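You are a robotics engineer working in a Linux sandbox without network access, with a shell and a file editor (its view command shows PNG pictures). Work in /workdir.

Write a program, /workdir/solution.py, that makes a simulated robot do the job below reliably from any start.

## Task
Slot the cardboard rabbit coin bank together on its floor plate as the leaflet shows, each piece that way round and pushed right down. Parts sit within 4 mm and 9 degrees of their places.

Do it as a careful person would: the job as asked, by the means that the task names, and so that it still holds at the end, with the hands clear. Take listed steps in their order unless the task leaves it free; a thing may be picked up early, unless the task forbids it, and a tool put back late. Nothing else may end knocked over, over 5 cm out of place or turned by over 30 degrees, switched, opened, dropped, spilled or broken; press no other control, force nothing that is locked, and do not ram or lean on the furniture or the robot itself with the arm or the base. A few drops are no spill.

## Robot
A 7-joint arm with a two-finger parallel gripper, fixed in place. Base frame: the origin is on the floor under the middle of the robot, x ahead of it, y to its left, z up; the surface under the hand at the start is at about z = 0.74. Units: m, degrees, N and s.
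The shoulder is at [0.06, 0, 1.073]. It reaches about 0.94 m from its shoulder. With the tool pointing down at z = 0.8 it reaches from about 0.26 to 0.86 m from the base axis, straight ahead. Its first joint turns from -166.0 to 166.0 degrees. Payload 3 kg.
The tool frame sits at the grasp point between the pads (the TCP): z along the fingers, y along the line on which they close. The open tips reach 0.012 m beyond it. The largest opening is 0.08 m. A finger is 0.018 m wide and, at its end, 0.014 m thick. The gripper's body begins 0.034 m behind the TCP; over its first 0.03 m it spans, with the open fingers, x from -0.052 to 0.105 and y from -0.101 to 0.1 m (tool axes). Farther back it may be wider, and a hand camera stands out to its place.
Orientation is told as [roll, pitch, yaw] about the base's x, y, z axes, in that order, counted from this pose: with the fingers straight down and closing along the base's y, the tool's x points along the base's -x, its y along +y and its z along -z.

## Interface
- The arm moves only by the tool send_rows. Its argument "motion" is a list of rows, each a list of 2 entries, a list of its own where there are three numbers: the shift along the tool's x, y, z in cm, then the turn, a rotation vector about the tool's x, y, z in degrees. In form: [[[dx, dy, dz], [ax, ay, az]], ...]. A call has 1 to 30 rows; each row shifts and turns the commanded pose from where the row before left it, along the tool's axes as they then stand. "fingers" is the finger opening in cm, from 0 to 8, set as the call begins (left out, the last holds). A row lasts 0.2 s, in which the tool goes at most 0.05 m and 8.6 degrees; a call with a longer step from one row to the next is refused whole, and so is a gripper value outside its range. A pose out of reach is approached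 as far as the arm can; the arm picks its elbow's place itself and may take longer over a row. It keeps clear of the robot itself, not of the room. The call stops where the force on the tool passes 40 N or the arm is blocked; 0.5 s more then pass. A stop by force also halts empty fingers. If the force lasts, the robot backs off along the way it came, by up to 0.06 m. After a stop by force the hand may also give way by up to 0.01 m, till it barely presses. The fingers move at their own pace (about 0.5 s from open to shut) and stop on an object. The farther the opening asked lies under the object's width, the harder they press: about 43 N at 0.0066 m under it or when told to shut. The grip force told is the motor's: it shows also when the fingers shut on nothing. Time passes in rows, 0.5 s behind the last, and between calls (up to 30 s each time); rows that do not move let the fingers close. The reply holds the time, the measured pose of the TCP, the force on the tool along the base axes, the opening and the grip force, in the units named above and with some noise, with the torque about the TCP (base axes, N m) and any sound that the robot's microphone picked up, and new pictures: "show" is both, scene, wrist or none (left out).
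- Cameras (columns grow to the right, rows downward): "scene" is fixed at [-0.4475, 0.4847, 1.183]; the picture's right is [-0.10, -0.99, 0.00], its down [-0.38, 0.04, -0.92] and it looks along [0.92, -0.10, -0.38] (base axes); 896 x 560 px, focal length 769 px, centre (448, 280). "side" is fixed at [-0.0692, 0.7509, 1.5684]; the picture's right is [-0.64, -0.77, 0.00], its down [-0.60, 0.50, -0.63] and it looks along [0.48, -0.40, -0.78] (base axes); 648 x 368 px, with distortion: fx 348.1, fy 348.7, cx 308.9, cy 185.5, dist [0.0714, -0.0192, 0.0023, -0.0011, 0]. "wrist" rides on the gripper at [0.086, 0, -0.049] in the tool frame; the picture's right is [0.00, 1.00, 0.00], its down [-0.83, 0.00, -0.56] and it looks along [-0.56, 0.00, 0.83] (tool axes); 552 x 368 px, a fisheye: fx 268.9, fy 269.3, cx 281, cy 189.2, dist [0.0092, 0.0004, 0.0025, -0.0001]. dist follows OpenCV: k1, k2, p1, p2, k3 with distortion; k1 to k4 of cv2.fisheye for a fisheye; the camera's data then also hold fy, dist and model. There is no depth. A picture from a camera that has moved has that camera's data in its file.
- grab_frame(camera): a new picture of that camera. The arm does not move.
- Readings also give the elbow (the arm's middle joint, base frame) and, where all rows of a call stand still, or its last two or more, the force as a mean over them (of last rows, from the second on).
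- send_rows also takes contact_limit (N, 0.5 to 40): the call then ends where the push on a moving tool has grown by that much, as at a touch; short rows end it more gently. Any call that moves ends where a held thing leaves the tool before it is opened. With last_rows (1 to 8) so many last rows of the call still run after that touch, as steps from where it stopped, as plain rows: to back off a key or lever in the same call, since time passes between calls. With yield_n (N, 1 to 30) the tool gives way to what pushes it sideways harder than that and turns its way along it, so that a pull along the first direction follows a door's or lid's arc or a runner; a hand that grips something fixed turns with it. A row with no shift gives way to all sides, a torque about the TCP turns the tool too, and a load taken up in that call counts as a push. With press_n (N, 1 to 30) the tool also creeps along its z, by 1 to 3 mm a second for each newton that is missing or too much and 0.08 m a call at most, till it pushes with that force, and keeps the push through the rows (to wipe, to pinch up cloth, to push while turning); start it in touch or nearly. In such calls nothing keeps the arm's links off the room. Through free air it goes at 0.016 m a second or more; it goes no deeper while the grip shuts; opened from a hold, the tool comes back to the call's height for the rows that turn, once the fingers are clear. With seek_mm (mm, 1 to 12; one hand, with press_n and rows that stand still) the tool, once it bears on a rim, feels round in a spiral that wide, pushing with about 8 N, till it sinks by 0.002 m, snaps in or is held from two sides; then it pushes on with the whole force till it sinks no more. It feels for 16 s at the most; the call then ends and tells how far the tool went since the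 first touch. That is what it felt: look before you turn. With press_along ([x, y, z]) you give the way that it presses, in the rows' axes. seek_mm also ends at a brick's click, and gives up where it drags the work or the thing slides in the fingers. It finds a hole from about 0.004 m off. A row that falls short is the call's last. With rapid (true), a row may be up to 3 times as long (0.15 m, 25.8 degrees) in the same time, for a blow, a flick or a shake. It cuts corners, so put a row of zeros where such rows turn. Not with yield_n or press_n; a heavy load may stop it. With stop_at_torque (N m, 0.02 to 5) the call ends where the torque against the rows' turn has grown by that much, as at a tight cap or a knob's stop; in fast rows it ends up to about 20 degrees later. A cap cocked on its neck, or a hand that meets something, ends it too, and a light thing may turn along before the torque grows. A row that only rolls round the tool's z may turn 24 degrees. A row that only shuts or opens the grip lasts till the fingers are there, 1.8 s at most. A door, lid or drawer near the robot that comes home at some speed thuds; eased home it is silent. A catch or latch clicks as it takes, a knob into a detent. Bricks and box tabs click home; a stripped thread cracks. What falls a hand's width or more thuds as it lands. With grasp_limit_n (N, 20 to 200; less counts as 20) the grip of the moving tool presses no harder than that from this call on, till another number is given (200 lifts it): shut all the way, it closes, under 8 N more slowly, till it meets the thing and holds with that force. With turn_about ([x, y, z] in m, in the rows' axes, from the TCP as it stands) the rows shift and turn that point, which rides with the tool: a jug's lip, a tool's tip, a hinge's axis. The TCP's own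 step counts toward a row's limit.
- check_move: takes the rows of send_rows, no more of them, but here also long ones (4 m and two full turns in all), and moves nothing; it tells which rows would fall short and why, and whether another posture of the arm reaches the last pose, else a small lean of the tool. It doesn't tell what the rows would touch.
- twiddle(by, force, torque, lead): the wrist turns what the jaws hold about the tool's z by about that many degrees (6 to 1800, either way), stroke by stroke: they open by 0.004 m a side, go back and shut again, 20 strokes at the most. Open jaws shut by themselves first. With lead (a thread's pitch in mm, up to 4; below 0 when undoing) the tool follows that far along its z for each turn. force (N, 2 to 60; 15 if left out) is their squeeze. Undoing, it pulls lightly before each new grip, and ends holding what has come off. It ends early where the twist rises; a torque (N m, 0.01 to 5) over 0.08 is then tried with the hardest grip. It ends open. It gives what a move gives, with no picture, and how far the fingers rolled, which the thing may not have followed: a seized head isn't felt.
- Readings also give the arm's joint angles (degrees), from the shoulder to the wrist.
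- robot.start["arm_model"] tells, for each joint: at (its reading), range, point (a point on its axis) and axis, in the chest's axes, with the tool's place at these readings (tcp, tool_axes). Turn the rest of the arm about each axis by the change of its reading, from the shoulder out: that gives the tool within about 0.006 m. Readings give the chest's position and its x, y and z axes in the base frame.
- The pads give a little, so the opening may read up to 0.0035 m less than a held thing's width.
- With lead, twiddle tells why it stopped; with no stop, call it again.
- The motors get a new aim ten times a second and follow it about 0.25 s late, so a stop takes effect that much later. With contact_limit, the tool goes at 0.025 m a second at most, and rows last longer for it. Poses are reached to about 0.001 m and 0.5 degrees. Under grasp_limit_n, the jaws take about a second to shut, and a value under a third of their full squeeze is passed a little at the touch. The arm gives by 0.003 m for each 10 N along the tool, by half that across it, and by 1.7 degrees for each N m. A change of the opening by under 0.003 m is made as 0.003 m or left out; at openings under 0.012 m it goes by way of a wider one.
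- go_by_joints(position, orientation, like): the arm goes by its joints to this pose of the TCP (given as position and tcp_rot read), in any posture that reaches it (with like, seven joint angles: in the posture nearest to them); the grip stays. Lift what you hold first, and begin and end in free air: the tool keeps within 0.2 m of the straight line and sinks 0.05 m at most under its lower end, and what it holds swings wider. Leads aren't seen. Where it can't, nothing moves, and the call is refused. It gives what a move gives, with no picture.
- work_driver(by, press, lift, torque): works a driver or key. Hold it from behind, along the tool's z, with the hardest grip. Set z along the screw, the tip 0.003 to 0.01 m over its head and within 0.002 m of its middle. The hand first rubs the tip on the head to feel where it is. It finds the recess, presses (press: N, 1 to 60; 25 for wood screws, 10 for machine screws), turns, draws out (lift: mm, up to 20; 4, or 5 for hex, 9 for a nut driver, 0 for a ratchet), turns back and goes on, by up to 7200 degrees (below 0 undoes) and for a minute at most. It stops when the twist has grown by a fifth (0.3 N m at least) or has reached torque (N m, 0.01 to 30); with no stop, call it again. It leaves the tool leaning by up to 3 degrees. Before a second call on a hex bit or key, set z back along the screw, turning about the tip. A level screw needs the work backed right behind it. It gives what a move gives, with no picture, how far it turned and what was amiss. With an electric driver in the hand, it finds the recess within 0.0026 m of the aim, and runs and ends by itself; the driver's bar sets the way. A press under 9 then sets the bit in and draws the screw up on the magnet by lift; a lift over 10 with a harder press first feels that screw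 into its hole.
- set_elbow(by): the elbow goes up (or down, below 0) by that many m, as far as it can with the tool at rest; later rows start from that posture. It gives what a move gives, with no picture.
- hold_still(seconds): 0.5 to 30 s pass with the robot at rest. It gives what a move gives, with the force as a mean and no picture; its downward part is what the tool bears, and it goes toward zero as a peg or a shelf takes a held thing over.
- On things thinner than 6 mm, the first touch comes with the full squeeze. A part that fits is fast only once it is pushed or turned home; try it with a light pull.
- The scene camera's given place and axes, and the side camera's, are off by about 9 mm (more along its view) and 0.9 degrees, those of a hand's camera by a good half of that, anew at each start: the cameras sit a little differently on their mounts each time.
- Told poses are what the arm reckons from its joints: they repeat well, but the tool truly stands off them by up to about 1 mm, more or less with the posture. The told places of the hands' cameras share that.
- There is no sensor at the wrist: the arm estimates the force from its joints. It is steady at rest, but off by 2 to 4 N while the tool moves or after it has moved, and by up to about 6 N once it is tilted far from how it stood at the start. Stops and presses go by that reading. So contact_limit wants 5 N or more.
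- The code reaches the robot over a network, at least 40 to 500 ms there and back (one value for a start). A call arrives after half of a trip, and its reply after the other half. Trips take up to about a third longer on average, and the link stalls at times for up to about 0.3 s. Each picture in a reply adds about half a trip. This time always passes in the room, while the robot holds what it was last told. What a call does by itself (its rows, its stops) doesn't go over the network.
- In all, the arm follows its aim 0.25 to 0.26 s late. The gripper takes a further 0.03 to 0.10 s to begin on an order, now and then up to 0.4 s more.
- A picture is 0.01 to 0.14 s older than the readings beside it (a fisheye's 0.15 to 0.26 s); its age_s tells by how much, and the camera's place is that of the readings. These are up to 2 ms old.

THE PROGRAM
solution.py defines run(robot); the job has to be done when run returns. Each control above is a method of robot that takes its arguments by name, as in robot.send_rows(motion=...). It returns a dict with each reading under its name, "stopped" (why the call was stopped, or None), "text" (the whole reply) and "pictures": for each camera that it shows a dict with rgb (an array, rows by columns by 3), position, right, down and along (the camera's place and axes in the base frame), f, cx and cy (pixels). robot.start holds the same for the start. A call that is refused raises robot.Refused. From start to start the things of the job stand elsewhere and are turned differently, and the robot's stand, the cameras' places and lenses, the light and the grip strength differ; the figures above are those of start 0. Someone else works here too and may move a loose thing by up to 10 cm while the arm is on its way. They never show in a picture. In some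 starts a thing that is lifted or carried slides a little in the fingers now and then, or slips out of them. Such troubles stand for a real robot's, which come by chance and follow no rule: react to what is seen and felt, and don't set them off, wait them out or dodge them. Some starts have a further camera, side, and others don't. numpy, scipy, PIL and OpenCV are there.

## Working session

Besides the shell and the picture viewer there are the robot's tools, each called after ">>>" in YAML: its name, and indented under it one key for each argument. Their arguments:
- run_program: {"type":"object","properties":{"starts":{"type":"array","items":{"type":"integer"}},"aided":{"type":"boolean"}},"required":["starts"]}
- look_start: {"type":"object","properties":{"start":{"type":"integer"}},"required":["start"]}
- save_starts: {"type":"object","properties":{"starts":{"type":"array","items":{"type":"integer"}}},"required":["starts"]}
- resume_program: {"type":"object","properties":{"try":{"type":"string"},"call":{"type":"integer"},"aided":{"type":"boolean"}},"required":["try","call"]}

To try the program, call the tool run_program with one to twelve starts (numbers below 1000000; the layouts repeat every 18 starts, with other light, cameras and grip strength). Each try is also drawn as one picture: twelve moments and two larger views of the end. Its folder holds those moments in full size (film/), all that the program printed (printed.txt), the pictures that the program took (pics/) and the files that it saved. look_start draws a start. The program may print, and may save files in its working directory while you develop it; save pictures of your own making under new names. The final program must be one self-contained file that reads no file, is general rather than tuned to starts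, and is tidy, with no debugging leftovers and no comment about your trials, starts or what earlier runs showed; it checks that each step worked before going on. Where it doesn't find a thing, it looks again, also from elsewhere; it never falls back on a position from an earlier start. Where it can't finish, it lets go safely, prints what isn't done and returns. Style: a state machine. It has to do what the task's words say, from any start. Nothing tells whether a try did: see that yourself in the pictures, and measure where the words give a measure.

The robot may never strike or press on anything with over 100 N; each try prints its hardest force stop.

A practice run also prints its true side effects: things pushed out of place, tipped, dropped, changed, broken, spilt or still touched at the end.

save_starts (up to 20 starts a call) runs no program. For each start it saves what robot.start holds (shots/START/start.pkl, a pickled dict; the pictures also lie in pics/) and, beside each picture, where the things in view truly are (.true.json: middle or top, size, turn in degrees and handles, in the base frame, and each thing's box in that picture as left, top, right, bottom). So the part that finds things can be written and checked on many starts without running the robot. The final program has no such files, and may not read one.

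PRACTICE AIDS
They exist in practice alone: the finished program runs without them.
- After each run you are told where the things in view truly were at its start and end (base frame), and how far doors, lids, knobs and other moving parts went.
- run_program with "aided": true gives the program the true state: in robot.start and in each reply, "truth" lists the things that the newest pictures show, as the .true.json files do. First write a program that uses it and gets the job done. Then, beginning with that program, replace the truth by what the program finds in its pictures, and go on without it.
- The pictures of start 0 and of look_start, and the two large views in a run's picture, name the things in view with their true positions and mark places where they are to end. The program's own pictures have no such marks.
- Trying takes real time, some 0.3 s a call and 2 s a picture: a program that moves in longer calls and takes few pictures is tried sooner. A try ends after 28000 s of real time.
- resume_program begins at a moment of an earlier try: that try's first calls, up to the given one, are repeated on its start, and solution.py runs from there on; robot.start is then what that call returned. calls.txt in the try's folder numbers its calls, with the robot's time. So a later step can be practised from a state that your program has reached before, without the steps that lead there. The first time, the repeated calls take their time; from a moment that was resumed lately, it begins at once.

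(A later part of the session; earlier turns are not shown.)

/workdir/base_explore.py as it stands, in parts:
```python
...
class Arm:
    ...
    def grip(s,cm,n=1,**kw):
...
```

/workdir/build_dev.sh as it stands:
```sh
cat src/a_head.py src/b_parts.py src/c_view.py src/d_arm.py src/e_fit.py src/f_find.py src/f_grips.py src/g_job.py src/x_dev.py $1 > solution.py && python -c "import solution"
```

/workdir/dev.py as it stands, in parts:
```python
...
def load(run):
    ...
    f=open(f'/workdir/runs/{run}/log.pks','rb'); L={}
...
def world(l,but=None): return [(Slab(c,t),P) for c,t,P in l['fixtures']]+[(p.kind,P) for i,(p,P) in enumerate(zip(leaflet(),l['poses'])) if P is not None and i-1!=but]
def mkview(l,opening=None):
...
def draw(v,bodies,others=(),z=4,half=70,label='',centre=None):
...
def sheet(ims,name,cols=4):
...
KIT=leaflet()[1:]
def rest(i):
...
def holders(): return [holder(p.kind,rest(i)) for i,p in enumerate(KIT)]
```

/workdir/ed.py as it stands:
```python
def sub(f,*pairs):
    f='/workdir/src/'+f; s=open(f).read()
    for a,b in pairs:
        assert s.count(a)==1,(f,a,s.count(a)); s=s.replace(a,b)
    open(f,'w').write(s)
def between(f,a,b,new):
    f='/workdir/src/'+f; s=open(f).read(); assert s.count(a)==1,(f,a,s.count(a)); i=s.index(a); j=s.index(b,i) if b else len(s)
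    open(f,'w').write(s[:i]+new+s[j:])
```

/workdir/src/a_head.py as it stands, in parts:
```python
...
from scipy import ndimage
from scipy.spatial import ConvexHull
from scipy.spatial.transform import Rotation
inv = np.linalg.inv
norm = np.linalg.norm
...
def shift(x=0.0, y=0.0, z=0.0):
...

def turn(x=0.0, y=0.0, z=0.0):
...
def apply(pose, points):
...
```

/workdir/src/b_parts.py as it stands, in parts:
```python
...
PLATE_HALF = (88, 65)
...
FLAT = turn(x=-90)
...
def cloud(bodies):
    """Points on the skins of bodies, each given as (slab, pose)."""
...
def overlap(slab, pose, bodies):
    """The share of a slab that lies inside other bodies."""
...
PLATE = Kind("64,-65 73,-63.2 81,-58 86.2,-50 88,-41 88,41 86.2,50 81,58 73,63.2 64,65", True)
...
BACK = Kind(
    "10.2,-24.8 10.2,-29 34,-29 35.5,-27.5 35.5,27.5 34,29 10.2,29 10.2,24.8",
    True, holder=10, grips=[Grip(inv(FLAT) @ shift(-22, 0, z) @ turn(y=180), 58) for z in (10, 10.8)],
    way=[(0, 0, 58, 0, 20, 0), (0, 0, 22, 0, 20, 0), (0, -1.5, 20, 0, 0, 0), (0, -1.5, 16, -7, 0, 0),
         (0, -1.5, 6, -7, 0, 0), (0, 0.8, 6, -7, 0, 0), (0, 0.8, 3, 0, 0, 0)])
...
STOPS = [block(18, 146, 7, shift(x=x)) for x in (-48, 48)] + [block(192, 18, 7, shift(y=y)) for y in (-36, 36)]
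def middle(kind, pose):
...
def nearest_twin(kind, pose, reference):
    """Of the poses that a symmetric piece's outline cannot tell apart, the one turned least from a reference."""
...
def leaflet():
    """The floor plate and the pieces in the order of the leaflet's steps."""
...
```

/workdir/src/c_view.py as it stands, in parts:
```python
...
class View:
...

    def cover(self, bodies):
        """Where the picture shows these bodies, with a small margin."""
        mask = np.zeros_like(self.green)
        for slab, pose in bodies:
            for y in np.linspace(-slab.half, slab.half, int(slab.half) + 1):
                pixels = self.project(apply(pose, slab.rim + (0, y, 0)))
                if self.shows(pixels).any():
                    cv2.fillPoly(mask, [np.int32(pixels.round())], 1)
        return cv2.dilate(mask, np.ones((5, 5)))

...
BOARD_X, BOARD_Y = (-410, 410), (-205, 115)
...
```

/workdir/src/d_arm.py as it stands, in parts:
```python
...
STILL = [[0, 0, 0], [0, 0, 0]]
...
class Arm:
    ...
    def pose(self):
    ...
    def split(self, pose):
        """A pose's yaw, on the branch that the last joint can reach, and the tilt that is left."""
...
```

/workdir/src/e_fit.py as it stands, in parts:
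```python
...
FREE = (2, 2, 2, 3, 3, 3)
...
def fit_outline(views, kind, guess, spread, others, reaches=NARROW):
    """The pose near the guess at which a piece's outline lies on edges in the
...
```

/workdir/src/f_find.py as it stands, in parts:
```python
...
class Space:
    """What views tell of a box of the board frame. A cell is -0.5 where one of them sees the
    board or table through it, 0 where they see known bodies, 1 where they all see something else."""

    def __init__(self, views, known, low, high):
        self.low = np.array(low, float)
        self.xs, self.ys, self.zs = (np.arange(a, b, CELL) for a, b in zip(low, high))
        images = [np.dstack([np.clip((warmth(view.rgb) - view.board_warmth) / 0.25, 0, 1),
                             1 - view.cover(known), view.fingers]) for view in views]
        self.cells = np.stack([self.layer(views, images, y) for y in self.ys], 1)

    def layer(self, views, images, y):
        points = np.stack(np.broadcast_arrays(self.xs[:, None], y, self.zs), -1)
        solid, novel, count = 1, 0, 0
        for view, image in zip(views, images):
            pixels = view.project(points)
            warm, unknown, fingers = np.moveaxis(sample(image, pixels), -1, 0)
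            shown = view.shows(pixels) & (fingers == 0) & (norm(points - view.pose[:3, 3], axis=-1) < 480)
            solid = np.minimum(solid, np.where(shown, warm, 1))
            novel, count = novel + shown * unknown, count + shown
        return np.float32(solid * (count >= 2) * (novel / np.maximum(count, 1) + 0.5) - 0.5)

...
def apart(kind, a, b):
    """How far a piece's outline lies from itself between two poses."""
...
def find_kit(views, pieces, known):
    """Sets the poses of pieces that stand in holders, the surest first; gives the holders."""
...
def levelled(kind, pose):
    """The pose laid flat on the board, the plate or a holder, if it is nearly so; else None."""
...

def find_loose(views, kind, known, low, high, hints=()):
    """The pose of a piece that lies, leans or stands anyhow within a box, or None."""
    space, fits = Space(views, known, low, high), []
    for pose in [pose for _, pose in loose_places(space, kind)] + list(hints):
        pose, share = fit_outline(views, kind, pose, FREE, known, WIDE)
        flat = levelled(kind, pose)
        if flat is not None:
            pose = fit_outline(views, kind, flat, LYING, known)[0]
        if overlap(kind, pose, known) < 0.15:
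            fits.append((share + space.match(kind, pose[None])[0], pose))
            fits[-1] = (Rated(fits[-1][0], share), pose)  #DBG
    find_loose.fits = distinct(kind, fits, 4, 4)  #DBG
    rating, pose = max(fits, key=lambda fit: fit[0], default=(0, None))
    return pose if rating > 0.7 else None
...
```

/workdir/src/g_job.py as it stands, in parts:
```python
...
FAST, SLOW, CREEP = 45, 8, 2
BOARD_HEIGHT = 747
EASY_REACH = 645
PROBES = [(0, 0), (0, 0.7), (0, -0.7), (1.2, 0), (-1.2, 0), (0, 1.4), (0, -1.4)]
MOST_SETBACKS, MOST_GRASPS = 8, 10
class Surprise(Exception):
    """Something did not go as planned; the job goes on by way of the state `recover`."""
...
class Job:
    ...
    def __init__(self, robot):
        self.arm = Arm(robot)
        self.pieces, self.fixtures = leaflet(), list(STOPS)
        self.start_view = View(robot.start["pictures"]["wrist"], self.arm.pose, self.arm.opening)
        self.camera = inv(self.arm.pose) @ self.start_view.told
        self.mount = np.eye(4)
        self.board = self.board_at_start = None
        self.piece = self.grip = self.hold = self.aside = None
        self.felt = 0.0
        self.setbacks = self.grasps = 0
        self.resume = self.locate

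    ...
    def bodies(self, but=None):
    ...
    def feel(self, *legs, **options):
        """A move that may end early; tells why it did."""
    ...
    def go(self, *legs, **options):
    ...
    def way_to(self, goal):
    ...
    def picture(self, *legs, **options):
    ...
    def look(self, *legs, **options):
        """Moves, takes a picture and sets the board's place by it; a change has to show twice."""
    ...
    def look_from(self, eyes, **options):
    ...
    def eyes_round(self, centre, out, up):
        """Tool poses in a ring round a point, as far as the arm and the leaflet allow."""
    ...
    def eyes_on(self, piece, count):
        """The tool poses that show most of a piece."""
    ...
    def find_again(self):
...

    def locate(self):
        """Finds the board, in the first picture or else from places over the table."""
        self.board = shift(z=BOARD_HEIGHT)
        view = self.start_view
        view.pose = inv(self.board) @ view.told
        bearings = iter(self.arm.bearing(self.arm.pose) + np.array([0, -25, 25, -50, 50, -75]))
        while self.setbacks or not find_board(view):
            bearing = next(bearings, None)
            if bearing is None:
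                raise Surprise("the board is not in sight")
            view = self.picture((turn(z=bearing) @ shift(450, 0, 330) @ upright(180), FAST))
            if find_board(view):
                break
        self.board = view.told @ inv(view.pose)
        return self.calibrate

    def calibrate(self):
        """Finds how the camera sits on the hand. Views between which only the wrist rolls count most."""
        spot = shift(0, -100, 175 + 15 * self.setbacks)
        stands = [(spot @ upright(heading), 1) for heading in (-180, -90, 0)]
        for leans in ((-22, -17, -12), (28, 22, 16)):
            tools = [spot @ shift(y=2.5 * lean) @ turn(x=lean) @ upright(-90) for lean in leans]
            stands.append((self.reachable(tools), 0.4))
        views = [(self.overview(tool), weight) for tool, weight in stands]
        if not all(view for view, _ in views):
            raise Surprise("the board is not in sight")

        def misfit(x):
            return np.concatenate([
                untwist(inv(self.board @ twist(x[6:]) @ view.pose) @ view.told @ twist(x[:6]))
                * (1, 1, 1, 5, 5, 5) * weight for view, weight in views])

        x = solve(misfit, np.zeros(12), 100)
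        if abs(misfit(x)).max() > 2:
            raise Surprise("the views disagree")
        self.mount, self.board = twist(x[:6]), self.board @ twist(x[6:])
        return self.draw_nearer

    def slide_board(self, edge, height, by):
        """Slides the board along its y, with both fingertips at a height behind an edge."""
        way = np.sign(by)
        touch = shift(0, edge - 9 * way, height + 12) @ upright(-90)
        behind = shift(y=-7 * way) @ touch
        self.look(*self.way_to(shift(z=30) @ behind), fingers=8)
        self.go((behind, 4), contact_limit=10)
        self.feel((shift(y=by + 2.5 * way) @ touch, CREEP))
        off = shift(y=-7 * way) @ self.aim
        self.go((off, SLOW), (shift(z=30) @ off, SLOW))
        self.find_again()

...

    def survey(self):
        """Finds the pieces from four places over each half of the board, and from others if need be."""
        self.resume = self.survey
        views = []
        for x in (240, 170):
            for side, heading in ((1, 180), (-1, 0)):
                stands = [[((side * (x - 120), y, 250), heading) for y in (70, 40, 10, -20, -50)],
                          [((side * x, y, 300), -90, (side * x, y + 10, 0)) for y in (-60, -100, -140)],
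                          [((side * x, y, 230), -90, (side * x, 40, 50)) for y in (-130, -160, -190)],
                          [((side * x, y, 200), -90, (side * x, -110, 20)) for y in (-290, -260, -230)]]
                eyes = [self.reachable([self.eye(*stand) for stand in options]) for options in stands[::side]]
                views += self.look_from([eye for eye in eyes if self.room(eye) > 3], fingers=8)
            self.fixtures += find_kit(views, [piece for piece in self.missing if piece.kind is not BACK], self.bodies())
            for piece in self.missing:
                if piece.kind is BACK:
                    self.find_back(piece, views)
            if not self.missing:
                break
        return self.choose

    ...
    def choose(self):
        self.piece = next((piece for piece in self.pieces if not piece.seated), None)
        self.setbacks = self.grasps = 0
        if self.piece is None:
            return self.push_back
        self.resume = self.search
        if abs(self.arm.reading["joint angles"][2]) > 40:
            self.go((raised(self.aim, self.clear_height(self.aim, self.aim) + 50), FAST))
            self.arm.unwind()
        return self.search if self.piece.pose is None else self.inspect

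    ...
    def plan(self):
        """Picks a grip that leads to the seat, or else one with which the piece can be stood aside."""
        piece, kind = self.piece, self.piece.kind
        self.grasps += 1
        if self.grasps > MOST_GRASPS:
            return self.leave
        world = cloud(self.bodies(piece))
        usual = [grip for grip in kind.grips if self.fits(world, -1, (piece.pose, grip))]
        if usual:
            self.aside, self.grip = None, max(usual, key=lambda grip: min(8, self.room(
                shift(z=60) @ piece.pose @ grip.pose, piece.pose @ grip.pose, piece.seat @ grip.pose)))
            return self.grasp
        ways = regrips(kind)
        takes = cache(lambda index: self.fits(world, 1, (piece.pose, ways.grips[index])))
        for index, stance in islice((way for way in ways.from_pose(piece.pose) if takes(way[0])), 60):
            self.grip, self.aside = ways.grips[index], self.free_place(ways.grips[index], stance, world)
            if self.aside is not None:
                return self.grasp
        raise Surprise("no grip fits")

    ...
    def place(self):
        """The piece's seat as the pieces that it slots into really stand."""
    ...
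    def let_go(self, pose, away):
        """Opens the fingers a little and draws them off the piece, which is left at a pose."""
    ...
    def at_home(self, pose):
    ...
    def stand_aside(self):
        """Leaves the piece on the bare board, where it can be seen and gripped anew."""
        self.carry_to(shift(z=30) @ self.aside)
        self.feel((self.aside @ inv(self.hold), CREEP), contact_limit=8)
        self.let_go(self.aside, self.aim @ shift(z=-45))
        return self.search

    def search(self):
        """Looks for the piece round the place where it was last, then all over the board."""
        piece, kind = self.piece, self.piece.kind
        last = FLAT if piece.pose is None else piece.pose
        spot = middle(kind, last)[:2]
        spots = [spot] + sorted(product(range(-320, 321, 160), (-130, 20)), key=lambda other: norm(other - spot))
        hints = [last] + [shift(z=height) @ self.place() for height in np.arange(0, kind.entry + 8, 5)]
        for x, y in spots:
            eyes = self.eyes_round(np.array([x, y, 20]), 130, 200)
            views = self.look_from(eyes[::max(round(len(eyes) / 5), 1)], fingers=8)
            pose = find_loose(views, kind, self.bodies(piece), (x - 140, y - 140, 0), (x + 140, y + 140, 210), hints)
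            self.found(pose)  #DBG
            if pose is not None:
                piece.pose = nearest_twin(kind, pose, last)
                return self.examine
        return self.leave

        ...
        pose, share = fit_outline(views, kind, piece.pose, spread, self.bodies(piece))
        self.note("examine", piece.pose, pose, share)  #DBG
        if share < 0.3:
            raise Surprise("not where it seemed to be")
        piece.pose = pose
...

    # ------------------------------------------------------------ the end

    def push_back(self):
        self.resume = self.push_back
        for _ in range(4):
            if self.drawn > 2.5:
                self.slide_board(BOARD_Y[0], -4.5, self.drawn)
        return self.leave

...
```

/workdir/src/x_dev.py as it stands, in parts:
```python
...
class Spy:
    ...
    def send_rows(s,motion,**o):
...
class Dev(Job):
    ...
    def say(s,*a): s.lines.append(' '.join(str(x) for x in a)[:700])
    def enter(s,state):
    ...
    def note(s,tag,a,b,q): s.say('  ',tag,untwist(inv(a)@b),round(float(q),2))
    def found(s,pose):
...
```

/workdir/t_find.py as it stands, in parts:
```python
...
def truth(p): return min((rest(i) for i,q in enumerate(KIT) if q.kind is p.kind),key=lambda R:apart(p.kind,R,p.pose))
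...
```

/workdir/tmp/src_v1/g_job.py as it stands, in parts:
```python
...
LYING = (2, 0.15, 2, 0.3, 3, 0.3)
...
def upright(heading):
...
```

View /workdir/v/x.png

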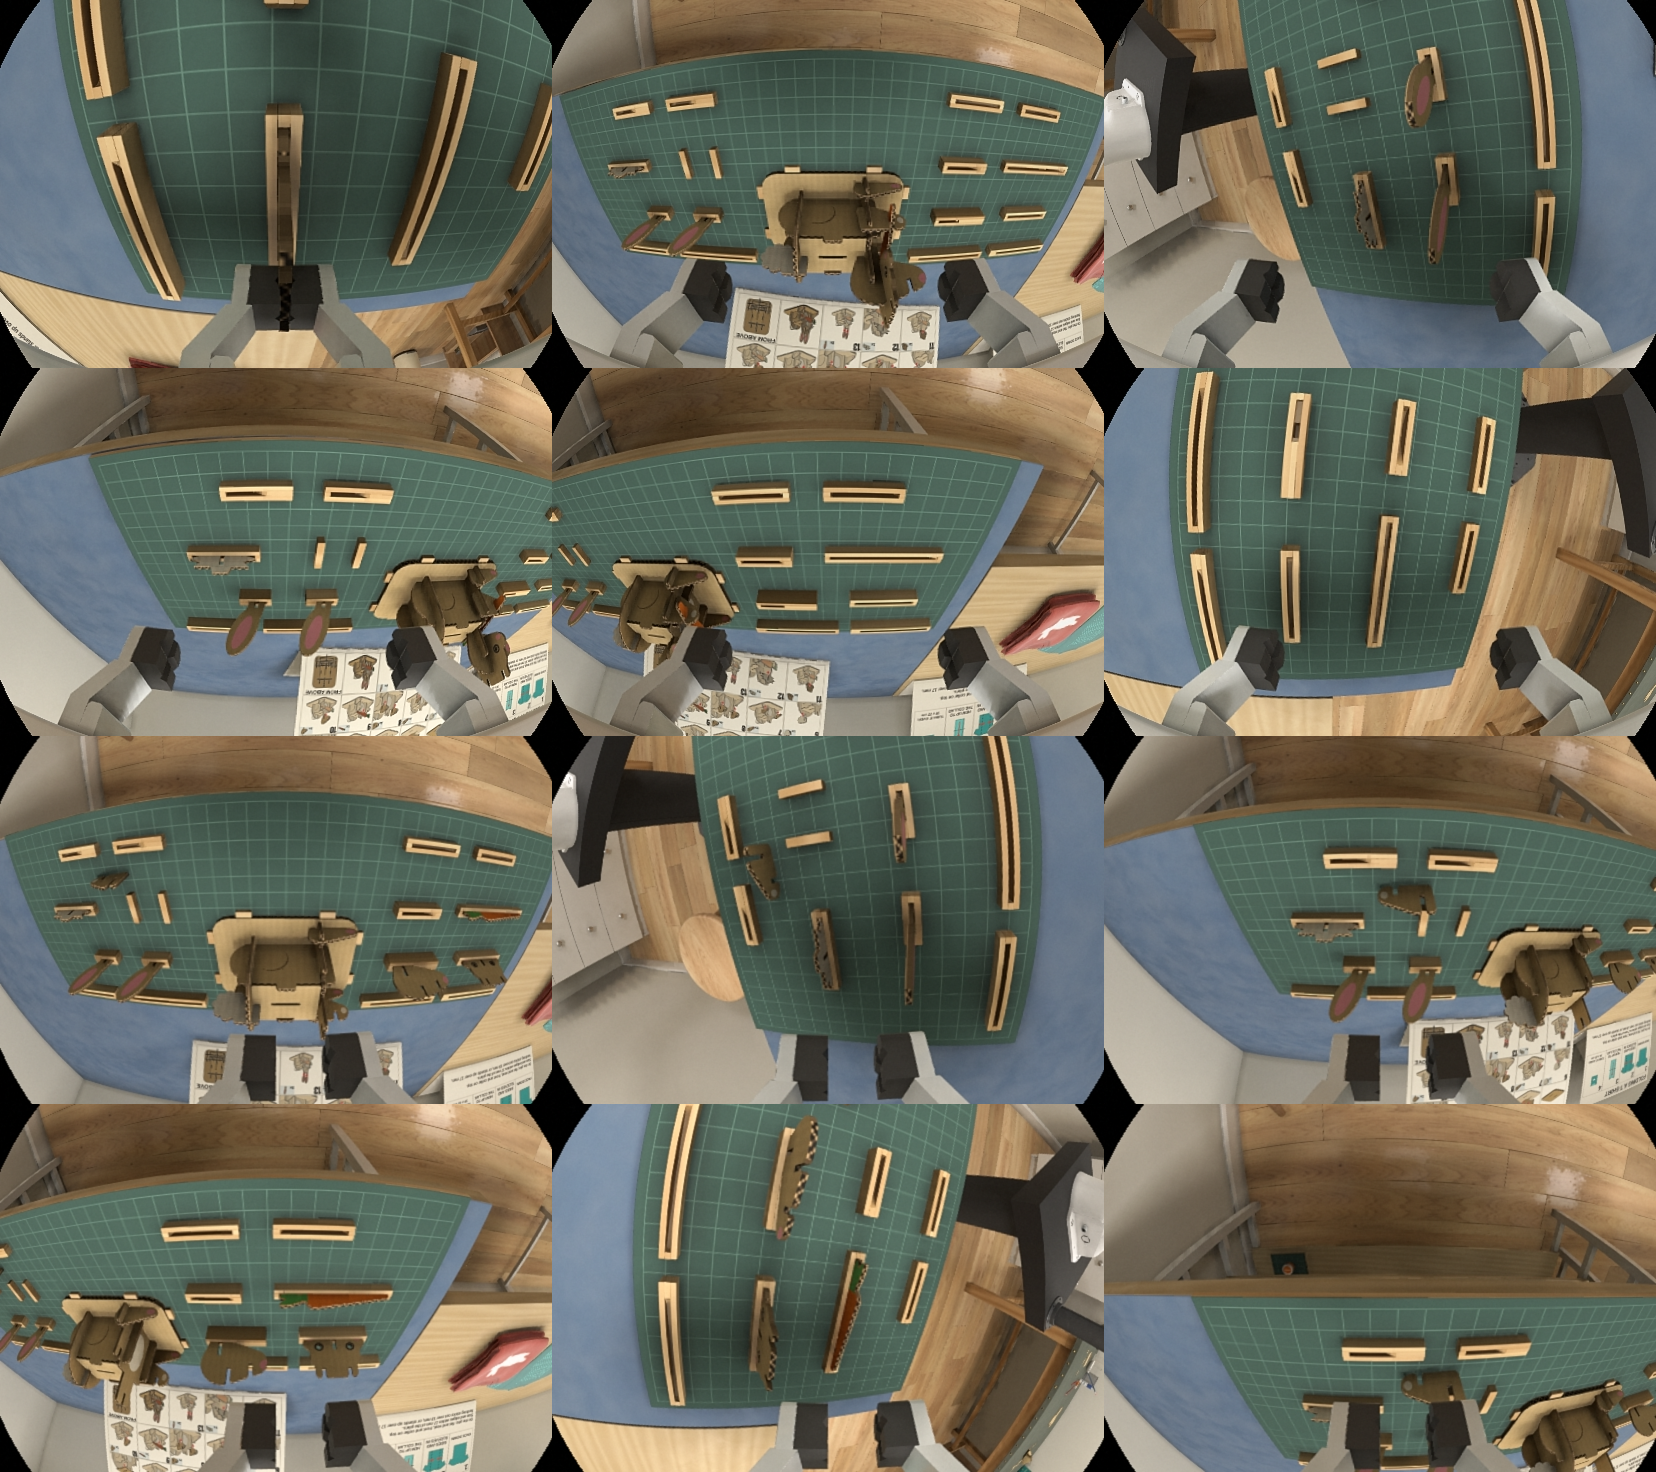

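```bash
cd /workdir; cp -r src tmp/src_v2; python - <<'E'
from ed import *
sub('f_find.py',
('''    board or table through it, 0 where they see known bodies, 1 where they all see something else."""''',
 '''    board or table through it, 0 where they see known bodies, 1 where they all see something else.
    Views in which a cell stands against the room can only tell that it is empty."""'''),
('''            novel, count = novel + shown * unknown, count + shown
''','''            shown &= view.against_board(points)
            novel, count = novel + shown * unknown, count + shown
'''),
('''        if overlap(kind, pose, known) < 0.15:
''','''        if share > 0.25 and overlap(kind, pose, known) < 0.15 and supported(kind, pose, known):
'''),
('''def find_loose(''','''def supported(kind, pose, known):
    """Whether a piece at a pose touches the board or a known body."""
    skin = apply(pose, kind.skin)
    return -8 < skin[:, 2].min() and min(skin[:, 2].min(), KDTree(cloud(known)).query(skin)[0].min()) < 5


def find_loose('''))
sub('a_head.py',('import ConvexHull','import ConvexHull, KDTree'))
sub('c_view.py',('''    def cover(self, bodies):''','''    def against_board(self, points):
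        """Whether points have the board behind them, or the table next to its ends and far edge."""
        eye = self.pose[:3, 3]
        ground = eye[:2] + (points[..., :2] - eye[:2]) * eye[2] / np.maximum(eye[2] - points[..., 2:], 1)
        return ((ground > (BOARD_X[0] - 40, BOARD_Y[0])) & (ground < (BOARD_X[1] + 40, BOARD_Y[1] + 90))).all(-1)

    def cover(self, bodies):'''))
E
cat > t_loose.py <<'E'
from dev import *
import sys,time
def test(run,i,tags,spot,ref=None):
    L=load(run); vs=[mkview(L[t],0 if 'opening' not in L[t] else None) for t in tags]
    l=L[ref or tags[0]]
    W=world(l,i) if 'fixtures' in l else STOPS+holders()+[(PLATE,leaflet()[0].pose)]+[(p.kind,p.seat if k<i else rest(k)) for k,p in enumerate(KIT) if k!=i]
    x,y=spot; t=time.time(); k=KIT[i].kind
    P=find_loose(vs,k,W,(x-140,y-140,0),(x+140,y+140,210),[shift(z=h)@KIT[i].seat for h in np.arange(0,k.entry+8,5)])
    print(run,i,round(time.time()-t),[('%.2f/%.2f'%(r,r.share),middle(k,Q).round(),(100*Q[:3,1]).round()) for r,Q in find_loose.fits])
    return [draw(v,[(k,P)],W,z=2,half=70) for v in vs[:5]] if P is not None else []
if __name__=='__main__':
    ims=test('013_start101',13,['13 search%d'%k for k in range(5)],(290,-80))
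    ims+=test('013_start101',13,['13 search%d'%k for k in range(5,11)],(320,-130))
    ims+=test('011_start25',1,['1 top%d'%k for k in range(5)],(-200,40))
    ims+=test('011_start29',12,['12 drop%d'%k for k in range(5)],(-50,0))
    sheet(ims,'x.png',5)
E
python t_loose.py; cat > t_find2.py <<'E'
from t_find import *
for run in sys.argv[1:]:
    L=load(run); vs=[mkview(l) for t,l in L.items() if t.startswith('-1 survey')][:8]
    K=leaflet(); known=STOPS+[(PLATE,K[0].pose)]
    t=time.time(); P=[p for p in K[1:] if p.kind is not BACK]; H=find_kit(vs,P,known); out=[]
    for p in P:
        if p.pose is None: out.append(p.name+' NONE'); continue
        me=next(f[0] for f in find_kit.fits if f[2] is p.pose); c=middle(p.kind,p.pose)
        rival=max([f[0] for f in find_kit.fits if f[2] is not p.pose and abs(middle(f[1],f[2])-c)[0]<45 and abs(middle(f[1],f[2])-c)[1]<15],default=0)
        out.append('%s %.1f %.2f/%.2f'%(p.name.split()[-1][:4],apart(p.kind,truth(p),p.pose),me,rival))
    print(run,len(vs),round(time.time()-t),' | '.join(out))
E
python t_find2.py 013_start100 013_start101 013_start103 013_start112
```

```text
013_start101 13 4 [('0.94/0.71', array([318., -61.,  10.]), array([  1., -48., -87.])), ('0.54/0.38', array([318., -66.,  16.]), array([  2., -70., -71.])), ('0.47/0.27', array([319., -63.,  11.]), array([ -2., -63., -77.])), ('0.45/0.28', array([317., -61.,  13.]), array([ 11., -80., -59.]))]
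013_start101 13 5 [('0.84/0.69', array([318., -61.,  10.]), array([  0., -49., -87.])), ('0.62/0.53', array([319., -67.,  13.]), array([ -0., -50., -87.])), ('0.49/0.30', array([318., -64.,  12.]), array([ -0., -91., -42.])), ('0.44/0.31', array([319., -63.,  11.]), array([ -3., -58., -81.]))]
011_start25 1 7 [('1.24/0.71', array([-178.,   17.,   39.]), array([ 0., 91., 41.])), ('1.21/0.70', array([-177.,   17.,   39.]), array([ 0., 91., 41.])), ('0.89/0.49', array([-202.,   15.,   49.]), array([-9., 94., 34.])), ('0.76/0.42', array([-179.,   16.,   37.]), array([-5., 97., 22.]))]
011_start29 12 6 [('0.45/0.50', array([-34.,  72.,  23.]), array([-19., -37., -91.])), ('0.42/0.46', array([-35.,  65.,  26.]), array([-13., -39., -91.])), ('0.42/0.42', array([-32.,  62.,  30.]), array([-19., -43., -88.])), ('0.42/0.45', array([-36.,  68.,  26.]), array([-11., -40., -91.]))]
013_start100 8 9 flan 0.2 1.59/0.92 | flan 0.3 1.49/0.88 | ches 0.4 1.45/0.00 | rump 0.3 1.37/0.69 | tail 0.6 1.17/0.79 | foot 0.5 1.20/0.72 | foot 0.6 1.16/0.68 | paw 0.6 1.35/0.93 | paw 0.3 1.31/0.82 | carr 1.8 1.37/1.03 | muzz 0.8 1.11/0.65 | face 0.4 1.14/0.56 | whis 1.4 1.26/0.98 | ear 1.3 1.32/0.74 | ear 1.0 1.18/0.00
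013_start101 8 9 flan 0.6 1.60/1.21 | flan 0.6 1.57/0.90 | ches 0.5 1.47/0.72 | rump 0.5 1.38/0.77 | tail 0.5 1.24/0.78 | foot 0.4 1.10/0.73 | foot 0.3 1.07/0.73 | paw 0.5 1.31/0.87 | paw 0.7 1.26/0.93 | carr 1.4 1.08/0.84 | muzz 1.0 1.10/0.00 | face 0.6 1.13/0.00 | whis 1.0 1.20/0.92 | ear 1.3 1.39/0.77 | ear 1.1 1.27/0.00
013_start103 8 9 flan 0.4 1.57/1.19 | flan 0.5 1.54/0.87 | ches 0.4 1.34/0.60 | rump 0.5 1.34/0.75 | tail 0.5 1.10/0.75 | foot 0.5 1.11/0.66 | foot 0.4 1.05/0.68 | paw 0.4 1.32/0.89 | paw 0.2 1.26/0.81 | carr 1.8 1.39/1.01 | muzz 0.6 1.07/0.48 | face 0.5 1.11/0.60 | whis 0.8 1.18/0.72 | ear 1.4 1.36/0.74 | ear 1.1 1.15/0.00
013_start112 8 9 flan 0.8 1.63/1.25 | flan 0.9 1.55/0.89 | ches 0.6 1.46/0.70 | rump 0.5 1.41/0.77 | tail 0.5 1.23/0.83 | foot 0.4 1.13/0.72 | foot 0.4 1.04/0.69 | paw 0.6 1.31/0.93 | paw 0.8 1.22/0.94 | carr 1.9 1.00/0.84 | muzz 1.1 1.09/0.00 | face 0.6 1.12/0.00 | whis 1.0 1.21/0.92 | ear 1.4 1.41/0.75 | ear 1.0 1.25/0.00
```

View /workdir/v/x.png

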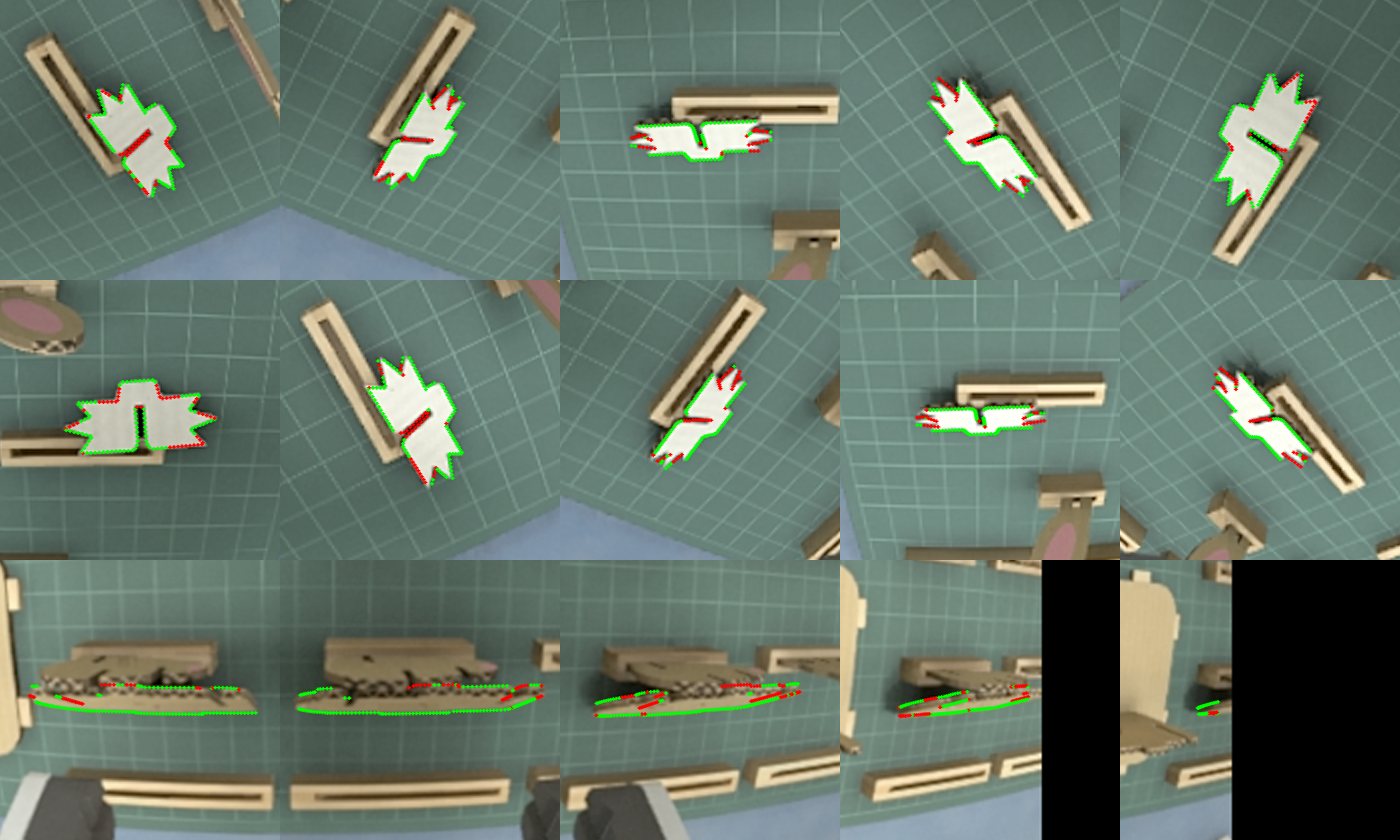

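```bash
cd /workdir; python - <<'E'
from ed import *
sub('g_job.py',
('''        self.board = self.board_at_start = None
        self.piece = self.grip = self.hold = self.aside = None
        self.felt = 0.0
''','''        self.board = self.piece = self.grip = self.hold = self.aside = None
        self.spots, self.hints = [], []
        self.drawn = self.felt = 0.0
'''),
('''        self.resume = self.search
        if abs(''','''        self.resume = self.miss
        if abs('''),
('''        return self.search if self.piece.pose is None else self.inspect''','''        return self.miss if self.piece.pose is None else self.inspect'''),
('''        if self.grasps > MOST_GRASPS:
            return self.leave''','''        if self.grasps > MOST_GRASPS:
            return self.push_back'''),
('''        self.let_go(self.aside, self.aim @ shift(z=-45))
        return self.search''','''        self.let_go(self.aside, self.aim @ shift(z=-45))
        return self.miss'''),
)
between('g_job.py','    def locate(self):','    def calibrate(self):','''    def first_views(self):
        if not self.setbacks:
            self.start_view.pose = inv(self.board) @ self.start_view.told
            yield self.start_view
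        for bearing in self.arm.bearing(self.arm.pose) + np.array([0, -25, 25, -50, 50, -75]):
            yield self.picture((turn(z=bearing) @ shift(450, 0, 330) @ upright(180), FAST))

    def locate(self):
        """Finds the board, in the first picture or else from places over the table."""
        self.board = shift(z=BOARD_HEIGHT)
        view = next(filter(find_board, self.first_views()), None)
        if view is None:
            raise Surprise("the board is not in sight")
        self.board = view.told @ inv(view.pose)
        return self.calibrate

''')
between('g_job.py','    def slide_board(','    def survey(self):','''    def slide_board(self, edge, by):
        """Slides the board along its y, with the corners of both fingertips behind an edge."""
        way = np.sign(by)
        touch = edge @ upright(-90) @ shift(9 * way, 0, -12)
        behind = shift(y=-7 * way) @ touch
        self.look(*self.way_to(shift(z=30) @ behind), fingers=8)
        before = self.board
        self.go((behind, 4), contact_limit=10)
        self.feel((shift(y=by + 2.5 * way) @ touch, CREEP))
        off = shift(y=-7 * way) @ self.aim
        self.go((off, SLOW), (shift(z=30) @ off, SLOW))
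        self.find_again()
        self.drawn += (inv(self.board) @ before)[1, 3]

    def draw_nearer(self):
        """Draws the board closer, by the plate's far stops, if its last row is at the arm's full stretch."""
        self.resume = self.draw_nearer
        for _ in range(3):
            too_far = -apply(inv(self.board), self.arm.points[1])[1] - EASY_REACH
            by = min(too_far, MOST_DRAWN - self.drawn)
            if by > 5:
                self.slide_board(shift(0, PLATE_HALF[1] + 8, 2.5), -by)
        return self.survey

''')
between('g_job.py','    def search(self):','    # ------------------------------------------------------------ the end','''    def miss(self):
        """Lists where to look for the piece: round the place where it was last, then all over the board."""
        piece = self.piece
        last = FLAT if piece.pose is None else piece.pose
        spot = middle(piece.kind, last)[:2]
        others = np.array(list(product(range(-320, 321, 160), (-130, 20))))
        self.spots = [spot, *others[np.argsort(norm(others - spot, axis=1))]]
        self.hints = [last] + [shift(z=height) @ self.place() for height in np.arange(0, piece.kind.entry + 8, 5)]
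        return self.search

    def search(self):
        """Looks for the piece from all round the next spot."""
        piece = self.piece
        if not self.spots:
            return self.push_back
        x, y = self.spots.pop(0)
        eyes = self.eyes_round(np.array([x, y, 20]), 130, 200)
        views = self.look_from(eyes[::max(round(len(eyes) / 5), 1)], fingers=8)
        box = (x - 140, y - 140, 0), (x + 140, y + 140, 210)
        pose = find_loose(views, piece.kind, self.bodies(piece), *box, self.hints)
        self.found(pose)  #DBG
        if pose is None:
            return self.search
        piece.pose = nearest_twin(piece.kind, pose, self.hints[0])
        return self.examine

    def examine(self):
        """Takes a close look at a piece that was searched for."""
        piece, kind = self.piece, self.piece.kind
        views = self.look_from(self.eyes_on(piece, 3))
        spread = FREE if levelled(kind, piece.pose) is None else LYING
        pose, share = fit_outline(views, kind, piece.pose, spread, self.bodies(piece))
        self.note("examine", piece.pose, pose, share)  #DBG
        if share < 0.3:
            piece.pose = self.hints[0]
            return self.search
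        piece.pose = pose
        piece.seated = self.at_home(nearest_twin(kind, pose, piece.seat))
        return self.choose if piece.seated else self.plan

''')
sub('g_job.py',
('''        self.resume = self.push_back
        for _ in range(4):
            if self.drawn > 2.5:
                self.slide_board(BOARD_Y[0], -4.5, self.drawn)
''','''        """Puts the board back where it was."""
        self.resume = self.push_back
        for _ in range(4):
            if self.drawn > 2.5:
                self.slide_board(shift(0, BOARD_Y[0], -3.5) @ turn(x=-15), self.drawn)
'''),
('EASY_REACH = 645','EASY_REACH, MOST_DRAWN = 645, 43'))
sub('f_find.py',('''    space, fits = Space(views, known, low, high), []
''','''    space, fits = Space(views, known, low, high), []
'''))
E
cat > src/x_drop.py <<'E'

class Drop(Dev):
    """lets chosen pieces fall once during the carry"""
    def __init__(s,robot):
        super().__init__(robot); seed=int(abs(robot.start['position'][0]*1e4)+robot.start['pictures']['wrist']['rgb'].sum())
        s.rng=np.random.default_rng(seed); s.todo=set(s.rng.choice(range(1,17),DROPS,replace=False).tolist()); s.res=[]
    def hook(s,motion,o):
        if s.state!='carry' or s.pieces.index(s.piece) not in s.todo or len(motion)<12: return None
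        s.todo.discard(s.pieces.index(s.piece)); n=int(s.rng.integers(5,len(motion)-3))
        s.real.send_rows(motion=motion[:n]); s.real.send_rows(motion=motion[n:n+3],fingers=min(s.grip.span+30,80)/10)
        R=dict(s.real.send_rows(motion=[STILL]*3,fingers=0)); R['stopped']='dropped %d/%d'%(n,len(motion)); return R
    def run(s):
        state=s.locate
        while state:
            s.enter(state)
            try: state=state()
            except Surprise as e:
                s.say('!!',e); s.res.append('%s:%s'%(s.piece.name if s.piece else '',str(e)[:14])); s.setbacks+=1
                state=s.recover if s.setbacks<=MOST_SETBACKS else s.leave
            if state==s.stand_aside: s.res.append('aside')
            if state==s.push_back and s.piece is not None and not s.piece.seated: s.res.append('GAVE UP'); break
        print(' | '.join(s.res)); print('undone',[p.name for p in s.pieces if not p.seated][:1])
DROPS=4
MAKE=Drop
E
sh build_dev.sh src/x_drop.py
```

```text
(no output)
```

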